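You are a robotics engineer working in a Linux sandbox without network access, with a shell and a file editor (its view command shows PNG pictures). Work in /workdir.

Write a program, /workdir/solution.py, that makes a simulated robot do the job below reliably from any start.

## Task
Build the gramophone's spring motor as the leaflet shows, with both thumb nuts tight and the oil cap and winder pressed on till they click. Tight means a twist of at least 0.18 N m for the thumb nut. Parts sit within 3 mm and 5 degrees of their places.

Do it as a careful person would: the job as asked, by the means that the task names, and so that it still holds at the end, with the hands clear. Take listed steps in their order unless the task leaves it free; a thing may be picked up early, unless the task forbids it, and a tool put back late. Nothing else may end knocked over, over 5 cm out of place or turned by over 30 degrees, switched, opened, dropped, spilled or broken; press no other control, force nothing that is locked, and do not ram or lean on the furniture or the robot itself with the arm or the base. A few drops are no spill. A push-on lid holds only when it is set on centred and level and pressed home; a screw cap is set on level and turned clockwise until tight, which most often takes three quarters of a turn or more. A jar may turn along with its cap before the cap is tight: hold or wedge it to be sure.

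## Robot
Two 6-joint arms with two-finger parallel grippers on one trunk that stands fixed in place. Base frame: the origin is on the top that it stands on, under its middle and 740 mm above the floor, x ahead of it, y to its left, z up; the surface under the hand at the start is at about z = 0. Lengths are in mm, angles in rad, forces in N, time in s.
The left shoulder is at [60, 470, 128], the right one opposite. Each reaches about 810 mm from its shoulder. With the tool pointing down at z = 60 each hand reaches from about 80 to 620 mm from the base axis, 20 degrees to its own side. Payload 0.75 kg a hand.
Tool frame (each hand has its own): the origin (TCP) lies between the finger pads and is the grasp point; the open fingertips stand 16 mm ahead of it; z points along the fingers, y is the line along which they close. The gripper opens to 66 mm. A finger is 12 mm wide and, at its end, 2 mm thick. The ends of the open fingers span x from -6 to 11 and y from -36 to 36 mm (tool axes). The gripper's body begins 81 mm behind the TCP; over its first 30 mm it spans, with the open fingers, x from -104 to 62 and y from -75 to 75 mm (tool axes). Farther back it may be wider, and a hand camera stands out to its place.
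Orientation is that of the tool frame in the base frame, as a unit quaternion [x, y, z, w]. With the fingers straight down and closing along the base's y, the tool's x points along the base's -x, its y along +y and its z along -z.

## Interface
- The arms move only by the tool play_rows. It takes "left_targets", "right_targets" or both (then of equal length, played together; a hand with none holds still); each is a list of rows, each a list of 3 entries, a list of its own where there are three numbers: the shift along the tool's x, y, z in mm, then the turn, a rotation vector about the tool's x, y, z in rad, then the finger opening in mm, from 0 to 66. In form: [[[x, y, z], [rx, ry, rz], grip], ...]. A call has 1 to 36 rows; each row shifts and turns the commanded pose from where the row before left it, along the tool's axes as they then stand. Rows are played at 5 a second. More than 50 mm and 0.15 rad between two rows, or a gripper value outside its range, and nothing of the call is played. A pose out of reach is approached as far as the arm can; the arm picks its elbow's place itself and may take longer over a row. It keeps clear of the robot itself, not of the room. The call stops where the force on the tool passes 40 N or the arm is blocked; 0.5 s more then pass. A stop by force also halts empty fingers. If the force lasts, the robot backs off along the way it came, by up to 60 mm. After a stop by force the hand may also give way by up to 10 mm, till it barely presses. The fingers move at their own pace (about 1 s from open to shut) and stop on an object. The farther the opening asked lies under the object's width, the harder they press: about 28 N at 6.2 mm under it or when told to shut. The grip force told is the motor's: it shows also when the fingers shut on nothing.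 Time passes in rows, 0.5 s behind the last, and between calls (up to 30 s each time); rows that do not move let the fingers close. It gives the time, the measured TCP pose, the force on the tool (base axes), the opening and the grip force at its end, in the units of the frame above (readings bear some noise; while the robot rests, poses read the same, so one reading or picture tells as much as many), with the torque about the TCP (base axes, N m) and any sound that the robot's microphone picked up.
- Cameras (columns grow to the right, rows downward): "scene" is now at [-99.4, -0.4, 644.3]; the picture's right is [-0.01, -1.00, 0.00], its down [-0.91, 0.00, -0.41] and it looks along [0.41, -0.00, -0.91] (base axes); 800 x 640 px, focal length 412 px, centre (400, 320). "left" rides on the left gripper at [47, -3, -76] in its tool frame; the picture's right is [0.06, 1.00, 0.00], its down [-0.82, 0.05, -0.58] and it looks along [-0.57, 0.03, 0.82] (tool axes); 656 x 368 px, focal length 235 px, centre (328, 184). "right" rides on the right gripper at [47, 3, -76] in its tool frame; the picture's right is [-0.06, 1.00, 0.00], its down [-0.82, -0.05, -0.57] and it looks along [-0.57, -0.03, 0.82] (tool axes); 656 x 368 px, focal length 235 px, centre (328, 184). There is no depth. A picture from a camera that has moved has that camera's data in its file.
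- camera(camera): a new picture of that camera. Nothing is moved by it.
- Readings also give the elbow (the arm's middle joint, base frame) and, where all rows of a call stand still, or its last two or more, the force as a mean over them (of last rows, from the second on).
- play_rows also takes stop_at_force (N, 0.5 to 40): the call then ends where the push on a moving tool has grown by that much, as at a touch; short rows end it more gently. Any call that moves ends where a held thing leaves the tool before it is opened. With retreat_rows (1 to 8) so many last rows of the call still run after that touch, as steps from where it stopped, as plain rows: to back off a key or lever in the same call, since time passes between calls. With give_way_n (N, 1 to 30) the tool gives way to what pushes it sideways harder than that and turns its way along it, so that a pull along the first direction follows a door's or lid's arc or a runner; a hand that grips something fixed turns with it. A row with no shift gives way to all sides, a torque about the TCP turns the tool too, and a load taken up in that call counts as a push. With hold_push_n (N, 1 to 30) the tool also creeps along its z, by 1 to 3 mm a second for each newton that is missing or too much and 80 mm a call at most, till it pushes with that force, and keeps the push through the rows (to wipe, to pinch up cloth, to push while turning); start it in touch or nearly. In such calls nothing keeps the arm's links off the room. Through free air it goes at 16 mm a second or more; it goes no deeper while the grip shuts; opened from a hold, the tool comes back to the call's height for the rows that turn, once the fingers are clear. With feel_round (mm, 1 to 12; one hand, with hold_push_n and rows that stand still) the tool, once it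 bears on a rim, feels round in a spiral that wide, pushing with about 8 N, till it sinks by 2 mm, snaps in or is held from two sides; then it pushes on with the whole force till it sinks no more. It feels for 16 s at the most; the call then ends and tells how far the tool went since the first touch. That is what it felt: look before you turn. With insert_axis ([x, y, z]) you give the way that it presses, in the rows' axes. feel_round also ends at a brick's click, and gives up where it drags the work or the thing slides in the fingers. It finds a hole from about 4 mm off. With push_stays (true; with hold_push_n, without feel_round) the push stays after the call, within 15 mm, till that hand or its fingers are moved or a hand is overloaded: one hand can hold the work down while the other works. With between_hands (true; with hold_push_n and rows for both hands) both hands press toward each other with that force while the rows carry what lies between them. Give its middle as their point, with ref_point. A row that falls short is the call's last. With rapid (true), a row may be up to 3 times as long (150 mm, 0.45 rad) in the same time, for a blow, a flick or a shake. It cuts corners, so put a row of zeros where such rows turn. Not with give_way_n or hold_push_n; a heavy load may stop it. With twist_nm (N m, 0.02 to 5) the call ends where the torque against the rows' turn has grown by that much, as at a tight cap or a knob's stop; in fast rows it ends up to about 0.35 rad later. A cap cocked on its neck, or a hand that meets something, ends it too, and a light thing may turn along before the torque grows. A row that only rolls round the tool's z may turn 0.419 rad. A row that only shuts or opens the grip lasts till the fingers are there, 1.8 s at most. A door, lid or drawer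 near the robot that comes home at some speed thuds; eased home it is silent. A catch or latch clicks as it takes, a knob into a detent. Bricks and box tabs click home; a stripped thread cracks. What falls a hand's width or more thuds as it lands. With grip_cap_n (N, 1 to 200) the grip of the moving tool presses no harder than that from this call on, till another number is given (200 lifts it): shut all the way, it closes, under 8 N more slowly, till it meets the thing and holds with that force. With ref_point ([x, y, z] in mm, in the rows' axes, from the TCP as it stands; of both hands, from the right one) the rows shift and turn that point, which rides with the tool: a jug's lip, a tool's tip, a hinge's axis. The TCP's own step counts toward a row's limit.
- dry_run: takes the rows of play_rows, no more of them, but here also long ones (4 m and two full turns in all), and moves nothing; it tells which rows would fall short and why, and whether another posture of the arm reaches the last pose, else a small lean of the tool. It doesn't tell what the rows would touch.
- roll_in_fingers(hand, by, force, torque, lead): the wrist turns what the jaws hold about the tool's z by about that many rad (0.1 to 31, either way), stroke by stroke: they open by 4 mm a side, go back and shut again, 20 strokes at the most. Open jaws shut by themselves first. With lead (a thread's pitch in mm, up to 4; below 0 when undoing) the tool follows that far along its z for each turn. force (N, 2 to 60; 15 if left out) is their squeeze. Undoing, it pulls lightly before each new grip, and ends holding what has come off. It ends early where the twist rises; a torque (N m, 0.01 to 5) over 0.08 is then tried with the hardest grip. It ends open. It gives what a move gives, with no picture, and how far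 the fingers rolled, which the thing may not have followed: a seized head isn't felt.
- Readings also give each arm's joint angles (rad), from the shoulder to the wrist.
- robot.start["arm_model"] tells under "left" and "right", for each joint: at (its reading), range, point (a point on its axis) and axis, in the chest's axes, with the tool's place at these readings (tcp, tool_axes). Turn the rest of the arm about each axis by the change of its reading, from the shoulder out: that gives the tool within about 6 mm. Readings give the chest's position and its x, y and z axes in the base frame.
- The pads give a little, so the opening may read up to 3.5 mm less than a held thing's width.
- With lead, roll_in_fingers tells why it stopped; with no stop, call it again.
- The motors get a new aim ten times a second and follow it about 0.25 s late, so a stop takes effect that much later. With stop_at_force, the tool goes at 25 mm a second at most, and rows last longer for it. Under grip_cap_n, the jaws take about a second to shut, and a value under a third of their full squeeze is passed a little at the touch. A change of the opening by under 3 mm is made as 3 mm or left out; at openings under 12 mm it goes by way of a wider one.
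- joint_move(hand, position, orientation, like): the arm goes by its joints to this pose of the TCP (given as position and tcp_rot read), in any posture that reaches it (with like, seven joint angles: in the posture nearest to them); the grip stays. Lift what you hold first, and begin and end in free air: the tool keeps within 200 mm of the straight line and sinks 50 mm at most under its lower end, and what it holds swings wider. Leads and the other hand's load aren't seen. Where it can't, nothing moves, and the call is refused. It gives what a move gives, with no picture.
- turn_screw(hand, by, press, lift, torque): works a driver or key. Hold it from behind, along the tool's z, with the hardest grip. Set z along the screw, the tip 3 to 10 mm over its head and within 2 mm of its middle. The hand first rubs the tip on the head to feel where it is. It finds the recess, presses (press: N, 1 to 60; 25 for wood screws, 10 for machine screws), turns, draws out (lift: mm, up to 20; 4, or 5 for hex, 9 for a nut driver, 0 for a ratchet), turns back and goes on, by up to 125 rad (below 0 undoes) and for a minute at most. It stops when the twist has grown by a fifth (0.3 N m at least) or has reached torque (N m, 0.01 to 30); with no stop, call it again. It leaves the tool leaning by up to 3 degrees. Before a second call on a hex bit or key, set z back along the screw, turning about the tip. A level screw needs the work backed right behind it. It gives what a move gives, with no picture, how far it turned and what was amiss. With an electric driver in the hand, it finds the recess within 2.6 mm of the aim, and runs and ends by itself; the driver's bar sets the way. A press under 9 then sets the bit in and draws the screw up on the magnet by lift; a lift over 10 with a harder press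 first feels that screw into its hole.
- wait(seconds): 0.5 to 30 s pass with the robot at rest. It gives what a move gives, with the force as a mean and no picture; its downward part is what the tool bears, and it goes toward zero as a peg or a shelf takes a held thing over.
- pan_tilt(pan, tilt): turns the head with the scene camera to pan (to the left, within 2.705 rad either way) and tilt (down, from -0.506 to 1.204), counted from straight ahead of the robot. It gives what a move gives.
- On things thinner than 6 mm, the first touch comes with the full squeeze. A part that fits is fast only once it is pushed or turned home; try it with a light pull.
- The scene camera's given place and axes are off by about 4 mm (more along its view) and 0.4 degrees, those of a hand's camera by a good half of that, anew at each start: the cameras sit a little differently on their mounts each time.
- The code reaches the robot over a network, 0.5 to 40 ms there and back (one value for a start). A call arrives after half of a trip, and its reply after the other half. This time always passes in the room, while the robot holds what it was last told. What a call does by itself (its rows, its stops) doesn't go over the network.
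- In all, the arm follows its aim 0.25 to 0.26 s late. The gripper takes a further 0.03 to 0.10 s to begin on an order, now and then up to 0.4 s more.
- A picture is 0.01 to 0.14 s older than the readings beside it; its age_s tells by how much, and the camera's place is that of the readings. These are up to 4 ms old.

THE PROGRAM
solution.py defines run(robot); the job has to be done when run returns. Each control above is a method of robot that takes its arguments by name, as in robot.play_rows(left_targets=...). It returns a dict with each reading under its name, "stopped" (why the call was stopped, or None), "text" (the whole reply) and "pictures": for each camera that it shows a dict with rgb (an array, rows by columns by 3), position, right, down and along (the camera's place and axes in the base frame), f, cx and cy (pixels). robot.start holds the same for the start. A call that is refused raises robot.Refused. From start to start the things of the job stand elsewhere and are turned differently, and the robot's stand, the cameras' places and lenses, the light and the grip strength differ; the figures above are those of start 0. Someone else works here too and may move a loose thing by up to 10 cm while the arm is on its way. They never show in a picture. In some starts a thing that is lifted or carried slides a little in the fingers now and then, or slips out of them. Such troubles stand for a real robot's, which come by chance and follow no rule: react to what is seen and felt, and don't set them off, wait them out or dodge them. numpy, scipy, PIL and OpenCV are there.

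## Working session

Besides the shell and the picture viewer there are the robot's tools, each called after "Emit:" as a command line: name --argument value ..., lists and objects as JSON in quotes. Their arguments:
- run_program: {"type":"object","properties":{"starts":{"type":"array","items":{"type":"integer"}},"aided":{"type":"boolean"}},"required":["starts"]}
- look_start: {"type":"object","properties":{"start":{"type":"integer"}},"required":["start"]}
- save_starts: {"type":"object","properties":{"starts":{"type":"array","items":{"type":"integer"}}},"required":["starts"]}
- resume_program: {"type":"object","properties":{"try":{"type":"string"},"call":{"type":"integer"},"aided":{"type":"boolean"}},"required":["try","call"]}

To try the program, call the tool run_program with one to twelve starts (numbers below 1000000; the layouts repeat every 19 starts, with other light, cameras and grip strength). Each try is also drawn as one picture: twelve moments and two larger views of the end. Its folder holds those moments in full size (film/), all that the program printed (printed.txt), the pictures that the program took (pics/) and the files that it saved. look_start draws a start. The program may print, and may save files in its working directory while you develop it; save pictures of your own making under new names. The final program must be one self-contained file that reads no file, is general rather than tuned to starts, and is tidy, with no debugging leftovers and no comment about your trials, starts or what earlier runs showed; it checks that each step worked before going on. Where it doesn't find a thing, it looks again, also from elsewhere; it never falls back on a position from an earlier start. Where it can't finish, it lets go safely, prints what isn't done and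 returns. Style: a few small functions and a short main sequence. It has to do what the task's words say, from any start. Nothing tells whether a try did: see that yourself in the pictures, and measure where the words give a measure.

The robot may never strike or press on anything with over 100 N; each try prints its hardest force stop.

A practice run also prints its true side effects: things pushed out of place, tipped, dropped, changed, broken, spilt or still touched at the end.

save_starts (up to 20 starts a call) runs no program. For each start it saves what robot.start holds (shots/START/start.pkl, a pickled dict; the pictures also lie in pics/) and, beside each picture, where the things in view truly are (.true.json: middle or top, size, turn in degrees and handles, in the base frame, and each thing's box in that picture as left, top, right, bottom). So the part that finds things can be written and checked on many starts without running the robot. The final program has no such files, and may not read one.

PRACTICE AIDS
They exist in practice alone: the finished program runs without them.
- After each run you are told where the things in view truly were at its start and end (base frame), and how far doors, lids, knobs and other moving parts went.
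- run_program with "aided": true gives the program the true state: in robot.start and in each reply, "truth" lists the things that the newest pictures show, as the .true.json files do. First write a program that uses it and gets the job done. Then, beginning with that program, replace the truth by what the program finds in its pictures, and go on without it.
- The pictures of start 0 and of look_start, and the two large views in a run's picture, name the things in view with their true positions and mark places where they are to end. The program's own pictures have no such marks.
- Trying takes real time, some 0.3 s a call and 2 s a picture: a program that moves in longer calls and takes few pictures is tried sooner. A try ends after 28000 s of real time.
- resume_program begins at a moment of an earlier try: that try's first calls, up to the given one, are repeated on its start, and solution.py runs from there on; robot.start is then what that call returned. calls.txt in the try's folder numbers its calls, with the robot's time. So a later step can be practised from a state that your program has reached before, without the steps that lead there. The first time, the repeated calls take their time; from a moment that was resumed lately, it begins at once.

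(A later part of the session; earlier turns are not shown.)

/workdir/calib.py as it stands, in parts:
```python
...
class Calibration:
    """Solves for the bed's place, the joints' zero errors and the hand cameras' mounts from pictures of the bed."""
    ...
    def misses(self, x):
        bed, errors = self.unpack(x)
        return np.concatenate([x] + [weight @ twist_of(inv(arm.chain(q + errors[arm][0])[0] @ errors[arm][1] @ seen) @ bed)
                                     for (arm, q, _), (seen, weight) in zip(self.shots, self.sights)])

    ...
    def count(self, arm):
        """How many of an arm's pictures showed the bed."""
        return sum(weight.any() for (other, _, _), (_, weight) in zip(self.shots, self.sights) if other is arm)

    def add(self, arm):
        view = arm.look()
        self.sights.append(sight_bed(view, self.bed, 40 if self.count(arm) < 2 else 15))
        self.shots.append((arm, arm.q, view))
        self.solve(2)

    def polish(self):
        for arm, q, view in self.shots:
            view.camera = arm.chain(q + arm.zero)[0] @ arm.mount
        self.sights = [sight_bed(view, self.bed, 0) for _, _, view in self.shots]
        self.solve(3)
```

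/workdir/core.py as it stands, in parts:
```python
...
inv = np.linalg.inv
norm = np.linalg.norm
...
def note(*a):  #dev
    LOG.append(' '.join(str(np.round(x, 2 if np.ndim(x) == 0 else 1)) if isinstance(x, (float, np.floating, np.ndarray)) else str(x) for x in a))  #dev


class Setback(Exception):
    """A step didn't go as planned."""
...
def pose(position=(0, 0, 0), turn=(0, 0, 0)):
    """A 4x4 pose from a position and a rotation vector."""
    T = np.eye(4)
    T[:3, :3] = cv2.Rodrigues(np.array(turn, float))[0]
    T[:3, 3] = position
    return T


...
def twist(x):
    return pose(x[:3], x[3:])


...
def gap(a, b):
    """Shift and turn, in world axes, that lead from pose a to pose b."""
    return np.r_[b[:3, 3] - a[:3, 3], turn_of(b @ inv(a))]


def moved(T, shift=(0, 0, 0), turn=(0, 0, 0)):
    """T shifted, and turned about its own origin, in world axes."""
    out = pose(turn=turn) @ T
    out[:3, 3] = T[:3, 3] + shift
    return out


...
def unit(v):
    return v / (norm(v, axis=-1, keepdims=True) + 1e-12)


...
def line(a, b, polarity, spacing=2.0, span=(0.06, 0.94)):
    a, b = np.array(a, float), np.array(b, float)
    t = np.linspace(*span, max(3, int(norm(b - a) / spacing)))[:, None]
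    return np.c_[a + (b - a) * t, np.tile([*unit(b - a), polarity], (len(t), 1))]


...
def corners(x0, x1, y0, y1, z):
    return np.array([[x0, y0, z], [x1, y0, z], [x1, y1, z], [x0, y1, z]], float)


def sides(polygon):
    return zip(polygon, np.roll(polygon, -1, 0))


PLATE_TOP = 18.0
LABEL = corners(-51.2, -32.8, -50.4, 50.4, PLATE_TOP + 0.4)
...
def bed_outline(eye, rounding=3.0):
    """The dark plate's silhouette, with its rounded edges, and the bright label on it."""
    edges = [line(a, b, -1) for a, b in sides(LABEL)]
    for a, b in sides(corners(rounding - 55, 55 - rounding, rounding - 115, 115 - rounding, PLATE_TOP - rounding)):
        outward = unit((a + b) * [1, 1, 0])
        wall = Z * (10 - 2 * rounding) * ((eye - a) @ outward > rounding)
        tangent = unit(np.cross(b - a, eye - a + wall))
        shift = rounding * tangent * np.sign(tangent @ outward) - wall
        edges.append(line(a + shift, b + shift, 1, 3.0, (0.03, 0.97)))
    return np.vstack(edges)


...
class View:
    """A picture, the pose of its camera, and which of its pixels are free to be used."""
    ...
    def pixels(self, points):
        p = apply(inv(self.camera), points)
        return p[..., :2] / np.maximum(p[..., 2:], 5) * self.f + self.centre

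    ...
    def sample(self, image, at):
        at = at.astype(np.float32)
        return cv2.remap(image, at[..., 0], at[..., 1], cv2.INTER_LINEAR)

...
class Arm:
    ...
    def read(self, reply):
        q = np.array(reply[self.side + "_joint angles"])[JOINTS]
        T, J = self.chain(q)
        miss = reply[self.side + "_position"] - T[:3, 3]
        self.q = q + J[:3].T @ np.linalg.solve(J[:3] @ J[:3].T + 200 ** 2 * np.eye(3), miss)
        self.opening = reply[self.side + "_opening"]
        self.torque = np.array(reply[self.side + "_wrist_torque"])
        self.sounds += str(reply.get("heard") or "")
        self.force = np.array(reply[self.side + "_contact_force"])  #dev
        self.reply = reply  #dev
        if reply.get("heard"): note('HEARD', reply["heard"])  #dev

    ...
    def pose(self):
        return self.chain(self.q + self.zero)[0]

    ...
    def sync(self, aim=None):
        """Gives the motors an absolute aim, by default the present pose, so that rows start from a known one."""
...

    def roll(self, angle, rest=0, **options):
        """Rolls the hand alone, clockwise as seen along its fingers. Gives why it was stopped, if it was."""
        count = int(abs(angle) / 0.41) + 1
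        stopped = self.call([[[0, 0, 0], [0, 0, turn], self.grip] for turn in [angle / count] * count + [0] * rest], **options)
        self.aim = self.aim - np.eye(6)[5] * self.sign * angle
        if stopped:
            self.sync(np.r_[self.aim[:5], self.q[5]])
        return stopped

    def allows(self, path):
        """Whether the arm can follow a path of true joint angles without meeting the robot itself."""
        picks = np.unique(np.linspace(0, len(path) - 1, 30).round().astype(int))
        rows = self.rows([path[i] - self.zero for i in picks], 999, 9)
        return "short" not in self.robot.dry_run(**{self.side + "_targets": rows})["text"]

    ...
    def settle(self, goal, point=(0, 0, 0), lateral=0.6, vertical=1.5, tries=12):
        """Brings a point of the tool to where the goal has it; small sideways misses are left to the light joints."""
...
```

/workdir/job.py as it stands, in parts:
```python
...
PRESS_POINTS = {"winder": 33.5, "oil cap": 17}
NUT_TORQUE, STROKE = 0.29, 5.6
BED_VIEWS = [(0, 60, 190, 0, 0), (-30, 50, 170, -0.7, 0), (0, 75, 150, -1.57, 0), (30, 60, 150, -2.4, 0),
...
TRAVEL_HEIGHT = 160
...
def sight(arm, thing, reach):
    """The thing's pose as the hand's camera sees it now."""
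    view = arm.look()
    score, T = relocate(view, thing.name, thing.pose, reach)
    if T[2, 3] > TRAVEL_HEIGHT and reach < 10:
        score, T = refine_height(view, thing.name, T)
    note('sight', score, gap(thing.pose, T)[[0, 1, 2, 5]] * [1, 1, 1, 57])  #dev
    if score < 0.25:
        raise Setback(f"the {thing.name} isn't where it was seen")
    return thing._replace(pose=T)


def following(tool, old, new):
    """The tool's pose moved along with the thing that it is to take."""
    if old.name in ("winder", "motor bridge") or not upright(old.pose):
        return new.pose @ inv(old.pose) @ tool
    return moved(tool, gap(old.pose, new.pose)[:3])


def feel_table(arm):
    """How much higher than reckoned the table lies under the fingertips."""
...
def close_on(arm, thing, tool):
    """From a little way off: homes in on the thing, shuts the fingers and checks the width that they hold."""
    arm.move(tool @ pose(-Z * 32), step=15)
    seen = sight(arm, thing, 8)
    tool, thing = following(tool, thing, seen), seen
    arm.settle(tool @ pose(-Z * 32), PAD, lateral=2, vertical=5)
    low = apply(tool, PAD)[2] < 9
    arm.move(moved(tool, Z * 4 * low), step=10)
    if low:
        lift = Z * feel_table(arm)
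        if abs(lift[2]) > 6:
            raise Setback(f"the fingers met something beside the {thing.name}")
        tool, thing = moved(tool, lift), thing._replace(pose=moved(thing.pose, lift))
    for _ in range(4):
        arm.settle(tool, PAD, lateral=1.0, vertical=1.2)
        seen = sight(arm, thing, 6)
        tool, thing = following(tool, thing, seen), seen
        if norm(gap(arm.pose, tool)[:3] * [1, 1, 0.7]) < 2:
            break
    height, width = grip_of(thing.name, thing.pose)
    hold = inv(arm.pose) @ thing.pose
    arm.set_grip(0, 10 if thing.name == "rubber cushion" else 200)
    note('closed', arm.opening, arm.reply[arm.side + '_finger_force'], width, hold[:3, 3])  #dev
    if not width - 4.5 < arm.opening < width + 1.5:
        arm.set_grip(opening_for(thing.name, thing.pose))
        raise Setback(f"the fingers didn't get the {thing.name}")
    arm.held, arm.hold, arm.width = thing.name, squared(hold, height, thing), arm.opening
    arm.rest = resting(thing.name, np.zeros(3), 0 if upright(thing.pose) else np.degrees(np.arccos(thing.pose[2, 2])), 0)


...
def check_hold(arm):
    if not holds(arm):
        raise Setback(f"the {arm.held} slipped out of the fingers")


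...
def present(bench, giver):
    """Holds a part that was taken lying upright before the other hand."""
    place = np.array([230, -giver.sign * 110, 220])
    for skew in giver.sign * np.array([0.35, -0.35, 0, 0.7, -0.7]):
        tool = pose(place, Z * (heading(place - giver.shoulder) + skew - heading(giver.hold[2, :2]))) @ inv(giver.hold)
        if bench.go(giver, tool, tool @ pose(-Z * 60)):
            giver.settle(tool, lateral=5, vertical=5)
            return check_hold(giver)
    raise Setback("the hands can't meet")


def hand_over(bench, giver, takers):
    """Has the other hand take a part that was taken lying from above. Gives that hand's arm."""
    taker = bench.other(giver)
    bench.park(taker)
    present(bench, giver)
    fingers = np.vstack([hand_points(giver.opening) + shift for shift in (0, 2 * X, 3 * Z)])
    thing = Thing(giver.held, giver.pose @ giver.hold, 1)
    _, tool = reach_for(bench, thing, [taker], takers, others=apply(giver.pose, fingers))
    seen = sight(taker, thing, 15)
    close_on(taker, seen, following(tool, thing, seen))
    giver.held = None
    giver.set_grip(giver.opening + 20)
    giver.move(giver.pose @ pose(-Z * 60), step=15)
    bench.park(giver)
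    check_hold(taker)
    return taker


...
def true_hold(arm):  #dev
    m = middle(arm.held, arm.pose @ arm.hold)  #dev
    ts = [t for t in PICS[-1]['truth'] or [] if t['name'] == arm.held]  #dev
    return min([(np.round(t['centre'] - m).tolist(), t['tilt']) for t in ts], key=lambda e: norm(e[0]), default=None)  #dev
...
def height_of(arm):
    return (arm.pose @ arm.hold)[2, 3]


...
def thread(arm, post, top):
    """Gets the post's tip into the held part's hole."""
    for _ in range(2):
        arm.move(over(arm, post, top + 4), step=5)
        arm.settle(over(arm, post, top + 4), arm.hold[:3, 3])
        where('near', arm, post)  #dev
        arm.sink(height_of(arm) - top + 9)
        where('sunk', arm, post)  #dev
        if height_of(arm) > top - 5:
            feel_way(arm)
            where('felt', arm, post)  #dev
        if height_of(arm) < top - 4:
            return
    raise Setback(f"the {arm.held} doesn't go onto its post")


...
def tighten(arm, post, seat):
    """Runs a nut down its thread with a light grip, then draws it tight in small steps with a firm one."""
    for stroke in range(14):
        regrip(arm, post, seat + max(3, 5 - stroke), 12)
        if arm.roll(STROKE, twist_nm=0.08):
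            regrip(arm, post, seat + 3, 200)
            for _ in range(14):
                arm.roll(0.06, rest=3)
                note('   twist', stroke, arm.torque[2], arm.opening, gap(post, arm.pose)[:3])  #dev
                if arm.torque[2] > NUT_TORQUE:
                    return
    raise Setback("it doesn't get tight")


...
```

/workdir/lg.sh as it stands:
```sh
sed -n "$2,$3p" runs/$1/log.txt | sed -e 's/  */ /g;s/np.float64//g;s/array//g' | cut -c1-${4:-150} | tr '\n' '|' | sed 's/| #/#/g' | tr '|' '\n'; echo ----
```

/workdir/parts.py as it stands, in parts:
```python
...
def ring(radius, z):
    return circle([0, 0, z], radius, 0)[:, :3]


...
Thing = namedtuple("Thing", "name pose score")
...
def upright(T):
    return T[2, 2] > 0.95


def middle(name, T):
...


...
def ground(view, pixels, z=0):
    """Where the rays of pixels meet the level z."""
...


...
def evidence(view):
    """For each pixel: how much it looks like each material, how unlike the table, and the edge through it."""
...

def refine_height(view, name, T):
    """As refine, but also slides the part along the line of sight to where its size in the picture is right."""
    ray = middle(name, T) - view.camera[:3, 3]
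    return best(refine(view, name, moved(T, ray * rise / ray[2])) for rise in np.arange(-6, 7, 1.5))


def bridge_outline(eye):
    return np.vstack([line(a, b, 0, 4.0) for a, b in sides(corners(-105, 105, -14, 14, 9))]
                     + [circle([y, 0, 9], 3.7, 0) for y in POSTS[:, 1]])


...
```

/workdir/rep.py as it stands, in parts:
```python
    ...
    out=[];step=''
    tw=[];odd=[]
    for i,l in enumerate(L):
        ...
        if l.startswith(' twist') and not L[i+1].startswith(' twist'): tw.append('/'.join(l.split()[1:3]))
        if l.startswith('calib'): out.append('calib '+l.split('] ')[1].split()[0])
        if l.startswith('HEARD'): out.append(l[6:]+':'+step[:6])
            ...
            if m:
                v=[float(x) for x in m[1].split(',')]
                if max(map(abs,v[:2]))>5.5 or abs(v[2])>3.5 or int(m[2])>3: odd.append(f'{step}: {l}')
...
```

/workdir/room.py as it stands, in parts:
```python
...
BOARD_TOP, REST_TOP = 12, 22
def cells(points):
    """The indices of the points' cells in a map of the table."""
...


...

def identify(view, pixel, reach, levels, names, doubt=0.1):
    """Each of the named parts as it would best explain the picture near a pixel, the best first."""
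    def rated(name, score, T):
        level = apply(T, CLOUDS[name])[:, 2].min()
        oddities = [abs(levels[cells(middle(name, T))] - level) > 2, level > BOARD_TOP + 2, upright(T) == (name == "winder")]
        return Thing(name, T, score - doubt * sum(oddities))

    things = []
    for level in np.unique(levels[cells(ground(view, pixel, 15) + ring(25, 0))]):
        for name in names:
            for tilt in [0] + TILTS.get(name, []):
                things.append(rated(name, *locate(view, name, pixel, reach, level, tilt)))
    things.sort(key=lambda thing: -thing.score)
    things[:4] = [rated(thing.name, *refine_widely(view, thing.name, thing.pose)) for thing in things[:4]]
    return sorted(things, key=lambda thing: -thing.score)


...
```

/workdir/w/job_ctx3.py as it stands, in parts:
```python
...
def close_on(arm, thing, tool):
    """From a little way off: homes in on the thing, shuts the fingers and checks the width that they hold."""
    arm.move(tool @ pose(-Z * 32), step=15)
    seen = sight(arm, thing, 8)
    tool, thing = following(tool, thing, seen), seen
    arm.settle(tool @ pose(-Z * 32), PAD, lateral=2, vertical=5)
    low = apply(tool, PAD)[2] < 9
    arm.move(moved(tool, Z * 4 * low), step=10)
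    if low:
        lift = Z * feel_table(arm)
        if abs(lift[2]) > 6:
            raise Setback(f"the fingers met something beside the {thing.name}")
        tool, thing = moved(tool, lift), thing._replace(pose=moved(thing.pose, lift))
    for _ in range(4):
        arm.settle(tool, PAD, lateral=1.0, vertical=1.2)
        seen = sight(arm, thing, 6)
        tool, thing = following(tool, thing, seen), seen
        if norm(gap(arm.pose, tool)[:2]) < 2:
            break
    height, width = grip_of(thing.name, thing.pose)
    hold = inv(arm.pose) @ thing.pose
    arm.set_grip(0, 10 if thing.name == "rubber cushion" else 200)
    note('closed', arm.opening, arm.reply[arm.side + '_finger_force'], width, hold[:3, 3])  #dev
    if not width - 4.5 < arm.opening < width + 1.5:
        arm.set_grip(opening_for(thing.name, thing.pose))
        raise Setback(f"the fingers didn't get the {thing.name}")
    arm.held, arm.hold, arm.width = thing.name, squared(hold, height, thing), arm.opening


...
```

View /workdir/w/m.png

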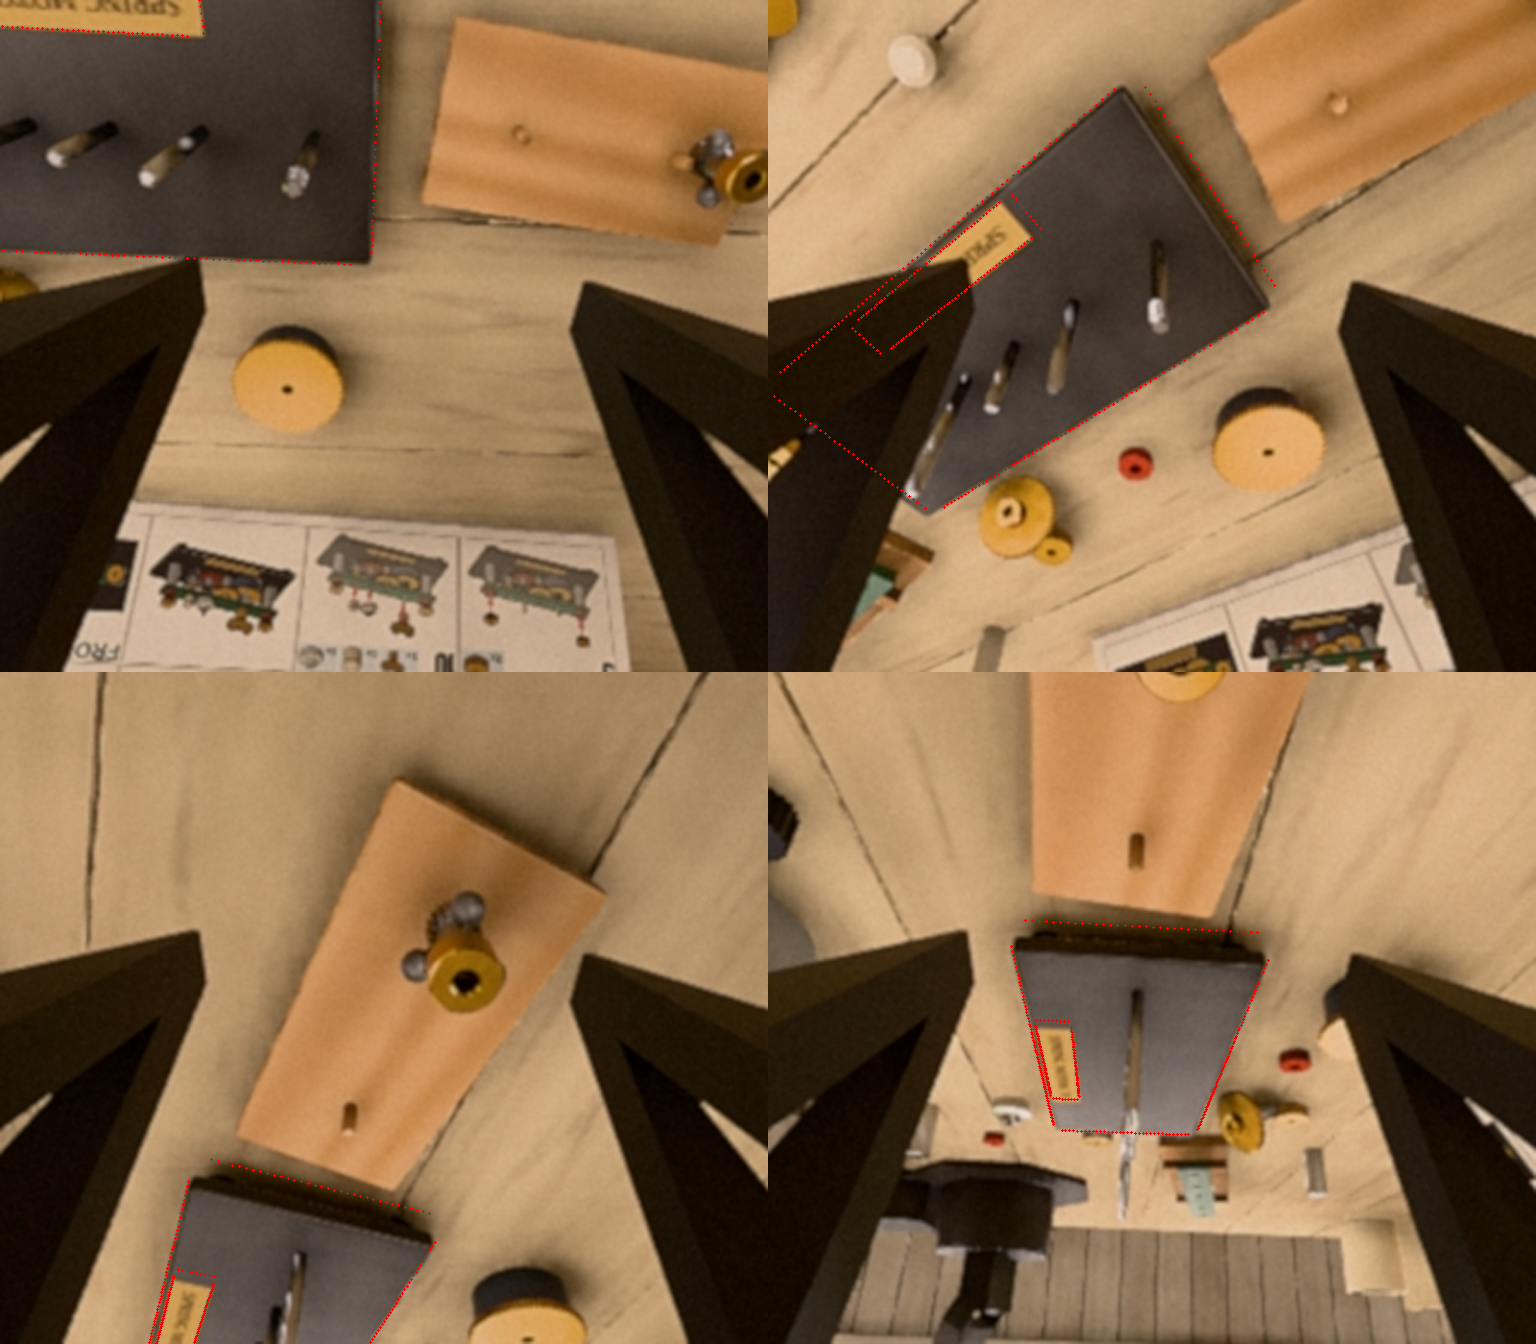

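```bash
cd /workdir; cat > c7.py <<'E'
import core,calib
from job import *
import pickle,sys,glob
np.set_printoptions(precision=1, suppress=True, linewidth=200)
def variant(mode):
    def bed_outline(eye, rounding=3.0):
        edges = [line(a, b, -1) for a, b in sides(LABEL)]
        for a, b in sides(corners(rounding - 55, 55 - rounding, rounding - 115, 115 - rounding, PLATE_TOP - rounding)):
            outward = unit((a + b) * [1, 1, 0])
            facing=(eye - a) @ outward
            if mode==1 and facing > 0.15*(eye-a)[2]: continue
            if mode==2 and facing > rounding: continue
            wall = Z * (10 - 2 * rounding) * (facing > rounding)
            tangent = unit(np.cross(b - a, eye - a + wall))
            shift = rounding * tangent * np.sign(tangent @ outward) - wall
            edges.append(line(a + shift, b + shift, 1, 3.0, (0.03, 0.97)))
        return np.vstack(edges)
    return bed_outline
for run in sys.argv[1:]:
    P=pickle.load(open(f'runs/{run}/log.pkl','rb'))['pics'][:14]
    out=[]
    for mode in (0,1):
        calib.bed_outline=variant(mode)
        b=pickle.load(open(glob.glob(f'runs/{run}/state0_*')[0],'rb'))
        for a in b.arms:
            p=next(p for p in P if p['side']==a.side); a.mount=inv(p['tool'])@p['camera']; a.zero=np.zeros(6)
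        C=Calibration(b.arms,moved(b.bed,[3,-2,0]))
        for p in P:
            a=b.arms[p['side']=='right']; a.q=p['q']
            v=View(dict(rgb=p['rgb'],f=235.3,cx=328,cy=184),a.pose@a.mount);v.free=p['free']
            a.look=lambda v=v:v
            C.add(a)
        C.polish();C.polish()
        # fingertip height error against the felt table
        out.append(f"{np.std(C.misses(C.x)):.2f} {[int(C.count(a)) for a in b.arms]} {C.bed[:2,3]} L{np.degrees(b.arms[0].zero)}")
    print(run,' | '.join(out),flush=True)
E
time python3 c7.py 022_start13 019_start13 022_start1 022_start2 022_start3 022_start5 022_start9 019_start12
```

```text
022_start13 1.60 [7, 7] [ 201.2 -100.9] L[ 0.3  1.2 -1.8 -0.8  0.5 -1. ] | 0.51 [7, 7] [ 198.7 -100.2] L[ 0.4 -0.2  0.4 -0.6 -0.4 -0.7]
019_start13 1.54 [7, 7] [ 202.  -100.1] L[ 0.4  1.1 -2.  -1.1  0.8 -1. ] | 0.52 [7, 7] [199.5 -99.9] L[ 0.2 -0.3  0.4 -0.6 -0.3 -0.9]
022_start1 0.70 [7, 7] [204.7   2.7] L[-0.6  0.3  0.  -0.8  0.4  0.7] | 0.62 [7, 7] [205.    2.9] L[-0.7  0.3  0.1 -0.8  0.4  0.7]
022_start2 0.51 [7, 7] [202.7  96.7] L[-0.6 -0.3 -0.3  3.2 -0.8 -3.2] | 0.48 [7, 7] [202.8  96.8] L[-0.7 -0.3 -0.3  3.2 -0.8 -3.2]
022_start3 0.54 [7, 7] [198.6  -2.3] L[-1.4 -0.  -0.3  3.8  1.1  1.2] | 0.53 [7, 7] [198.6  -2.3] L[-1.4 -0.  -0.3  3.8  1.1  1.2]
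022_start5 0.79 [7, 7] [201.2   0.7] L[-0.3 -0.3  0.3  0.5 -0.5  1.3] | 0.76 [7, 7] [201.6   0.9] L[-0.3 -0.3  0.3  0.5 -0.5  1.3]
022_start9 0.58 [7, 7] [204.4   0.8] L[-1.9 -0.1  0.1  3.2  0.9  1. ] | 0.58 [7, 7] [204.5   0.8] L[-1.9 -0.1  0.1  3.2  0.9  1. ]
019_start12 0.47 [7, 7] [199.8  51.8] L[-0.1 -0.3  0.6 -0.4 -0.3  0.8] | 0.45 [7, 7] [200.   51.9] L[-0.2 -0.3  0.6 -0.4 -0.2  0.8]
real	0m47.918s
user	0m48.745s
sys	0m1.352s
```

```bash
cd /workdir; python3 - <<'E'
s=open('core.py').read()
s=s.replace('''    """The dark plate's silhouette, with its rounded edges, and the bright label on it."""''','''    """The bright label and the dark plate's rounded silhouette, but for sides that are seen against their own shadow."""''')
s=s.replace('''        wall = Z * (10 - 2 * rounding) * ((eye - a) @ outward > rounding)
        tangent = unit(np.cross(b - a, eye - a + wall))
        shift = rounding * tangent * np.sign(tangent @ outward) - wall
        edges.append(line(a + shift, b + shift, 1, 3.0, (0.03, 0.97)))
''','''        if (eye - a) @ (outward - 0.15 * Z) < 0:
            wall = Z * (10 - 2 * rounding) * ((eye - a) @ outward > rounding)
            tangent = unit(np.cross(b - a, eye - a + wall))
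            shift = rounding * tangent * np.sign(tangent @ outward) - wall
            edges.append(line(a + shift, b + shift, 1, 3.0, (0.03, 0.97)))
''')
s=s.replace('''    def roll(self, angle, rest=0, **options):''','''    def roll(self, angle, **options):''')
s=s.replace('''[[[0, 0, 0], [0, 0, turn], self.grip] for turn in [angle / count] * count + [0] * rest]''','''[[[0, 0, 0], [0, 0, angle / count], self.grip]] * count''')
s=s.replace('''        self.torque = np.array(reply[self.side + "_wrist_torque"])
''','')
s=s.replace('''    def allows(self, path):''','''    def twist(self, readings=4):
        """The mean torque with which the held thing resists a clockwise turn about the upright."""
        return np.mean([self.robot.wait(seconds=0.5)[self.side + "_wrist_torque"][2] for _ in range(readings)])

    def allows(self, path):''')
open('core.py','w').write(s)

s=open('parts.py').read()
a=s.index("def refine_height");b=s.index("def bridge_outline")
s=s[:a]+s[b:]
open('parts.py','w').write(s)

s=open('room.py').read()
s=s.replace('''def identify(view, pixel, reach, levels, names, doubt=0.1):''','''def level_at(view, levels, spot):
    """The level on which a part at a spot stands; that is the board's only if wood shows all round it."""
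    around = view.pixels(ring(28, BOARD_TOP) + spot * [1, 1, 0])[None]
    wood, table = (view.sample(np.float32(view.maps[material]), around).sum() for material in ("wood", "table"))
    level = levels[cells(spot)]
    return 0 if level == BOARD_TOP and wood < 1.5 * table else level


def identify(view, pixel, reach, levels, names, doubt=0.1):''')
s=s.replace('''        oddities = [abs(levels[cells(middle(name, T))] - level) > 2, level > BOARD_TOP + 2, upright(T) == (name == "winder")]
        return Thing(name, T, score - doubt * sum(oddities))''','''        afloat = abs(level_at(view, levels, middle(name, T)) - level) > 2
        return Thing(name, T, score - 0.1 * afloat - doubt * sum([level > BOARD_TOP + 2, upright(T) == (name == "winder")]))''')
s=s.replace('''    for level in np.unique(levels[cells(ground(view, pixel, 15) + ring(25, 0))]):''','''    for level in {0, *levels[cells(ground(view, pixel, 15) + ring(25, 0))]}:''')
open('room.py','w').write(s)

s=open('job.py').read()
s=s.replace('''    if T[2, 3] > TRAVEL_HEIGHT and reach < 10:
        score, T = refine_height(view, thing.name, T)
''','')
s=s.replace("if norm(gap(arm.pose, tool)[:3] * [1, 1, 0.7]) < 2:","if norm(gap(arm.pose, tool)[:2]) < 2:")
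s=s.replace('''        lift = Z * feel_table(arm)
        if abs(lift[2]) > 6:
            raise Setback(f"the fingers met something beside the {thing.name}")
        tool, thing = moved(tool, lift), thing._replace(pose=moved(thing.pose, lift))
''','''        lift = feel_table(arm)
        if abs(lift) > 6:
            raise Setback(f"the fingers met something beside the {thing.name}")
        tool = moved(tool, Z * lift)
''')
s=s.replace('''            giver.settle(tool, lateral=5, vertical=5)
''','''            giver.settle(tool, lateral=5, vertical=5)
            giver.sync()
''')
s=s.replace('''    seen = sight(taker, thing, 15)
    close_on(taker, seen, following(tool, thing, seen))
    giver.held = None
''','''    giver.sync()
    check_hold(giver)
    note('giver', (giver.pose @ giver.hold)[:3, 3] - thing.pose[:3, 3])  #dev
    seen = sight(taker, thing._replace(pose=giver.pose @ giver.hold), 15)
    close_on(taker, seen, following(tool, thing, seen))
    giver.read(taker.reply); note('giver', (giver.pose @ giver.hold)[:3, 3] - thing.pose[:3, 3], true_hold(taker))  #dev
    giver.held = None
''')
s=s.replace("if height_of(arm) < top - 4:","if height_of(arm) < top - 3:")
s=s.replace('''                arm.roll(0.06, rest=3)
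                note('   twist', stroke, arm.torque[2], arm.opening, gap(post, arm.pose)[:3])  #dev
                if arm.torque[2] > NUT_TORQUE:
                    return''','''                arm.roll(0.06)
                tw = arm.twist(); note('   twist', stroke, tw, arm.opening, gap(post, arm.pose)[:3])  #dev
                if tw > NUT_TORQUE:
                    return''')
s=s.replace("NUT_TORQUE, STROKE = 0.29, 5.6","NUT_TORQUE, STROKE = 0.28, 5.6")
open('job.py','w').write(s)

s=open('rep.py').read()
s=s.replace("""out.append('calib '+l.split('] ')[1].split()[0])""","""out.append('calib '+l.split('] ')[1].split()[0]); bx,by=map(float,l.split('[')[2].split()[:2]); off=[bx-200,by-round(by/50)*50,0]""")
s=s.replace("v=[float(x) for x in m[1].split(',')]","v=[float(x)+o for x,o in zip(m[1].split(','),off)]").replace(">5.5",">3.5").replace("tw=[];odd=[]","tw=[];odd=[];off=[0,0,0]")
open('rep.py','w').write(s)
E
cat > c8.py <<'E'
from job import *
import pickle,sys,glob,re
np.set_printoptions(precision=1, suppress=True, linewidth=200)
for run,k,name in (('022_start9',2,'brass wheel'),('022_start2',3,'brass wheel'),('022_start13',4,'governor'),('022_start1',4,'governor')):
    P=pickle.load(open(f'runs/{run}/log.pkl','rb'))['pics']
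    b=pickle.load(open(glob.glob(f'runs/{run}/state{k}_*')[0],'rb'))
    for p in P:
        if p['tag'].startswith("['reach "+name):
            xyz=np.array([float(x) for x in p['tag'].split('[')[2].split(']')[0].split()])
            v=View(dict(rgb=p['rgb'],f=235.3,cx=328,cy=184),p['camera']);v.free=p['free'];v.maps=evidence(v)
            r=identify(v,v.pixels(xyz+20*Z),16,b.levels,[name],0.03)
            around = v.pixels(ring(28, BOARD_TOP) + r[0].pose[:3,3] * [1, 1, 0])[None]
            print(run,name,[(t.pose[:3,3],round(t.score,2)) for t in r[:2]],[v.sample(np.float32(v.maps[m]), around).sum().round() for m in ("wood", "table")],[t['centre'] for t in p['truth'] if t['name']==name])
E
python3 c8.py; python3 rep.py 022 | grep 'in hand'
```

```text
022_start9 brass wheel [(array([328.4, 274.6,  -0. ]), np.float64(0.69)), (array([324.9, 276.2,  12. ]), np.float64(0.63))] [np.float32(12.0), np.float32(15.0)] [[329.0, 272.0, 20.0]]
022_start9 brass wheel [(array([328.4, 274.2,  -0. ]), np.float64(0.7)), (array([325.1, 276.1,  12. ]), np.float64(0.62))] [np.float32(12.0), np.float32(16.0)] [[329.0, 272.0, 20.0]]
022_start9 brass wheel [(array([315.2,   0.8,  -0. ]), np.float64(0.78)), (array([336.1, -23.1,   6.2]), np.float64(0.37))] [np.float32(0.0), np.float32(33.0)] [[311.0, -2.0, 20.0]]
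022_start2 brass wheel [(array([279.8, 314.2,  12. ]), np.float64(0.82)), (array([283. , 311.6,  -0. ]), np.float64(0.45))] [np.float32(35.0), np.float32(0.0)] [[277.0, 318.0, 32.0]]
022_start13 governor [(array([205.1, 143.5,  12. ]), np.float64(0.71)), (array([206.4, 140.3,  -0. ]), np.float64(0.54))] [np.float32(52.0), np.float32(0.0)] [[200.0, 155.0, 32.0]]
022_start13 governor [(array([313.7,   6.2,  -0. ]), np.float64(0.81)), (array([319.1, -18.8,  10.2]), np.float64(0.25))] [np.float32(0.0), np.float32(64.0)] [[311.0, 11.0, 20.0]]
022_start1 governor [(array([288.1, 277.7,  -0. ]), np.float64(0.69)), (array([285.6, 280. ,  12. ]), np.float64(0.5))] [np.float32(24.0), np.float32(36.0)] [[290.0, 275.0, 20.0]]
     ratchet 1: in hand 0.46 [ 0.5 -0.1 -0. -0. 0. -0. ] ([0.0, 7.0, 1.0], 0)
     winder 1: in hand 0.41 [-0.4 0. 0. 0. -0. -0. ] ([-0.0, 5.0, 2.0], 1)
     rubber cushion 5: in hand 0.5 [ 0.6 -0.1 0. -0. 0. -0. ] ([-6.0, 1.0, -4.0], 1)
```

```bash
cd /workdir; python3 -c "import job"
```

```text
(no output)
```

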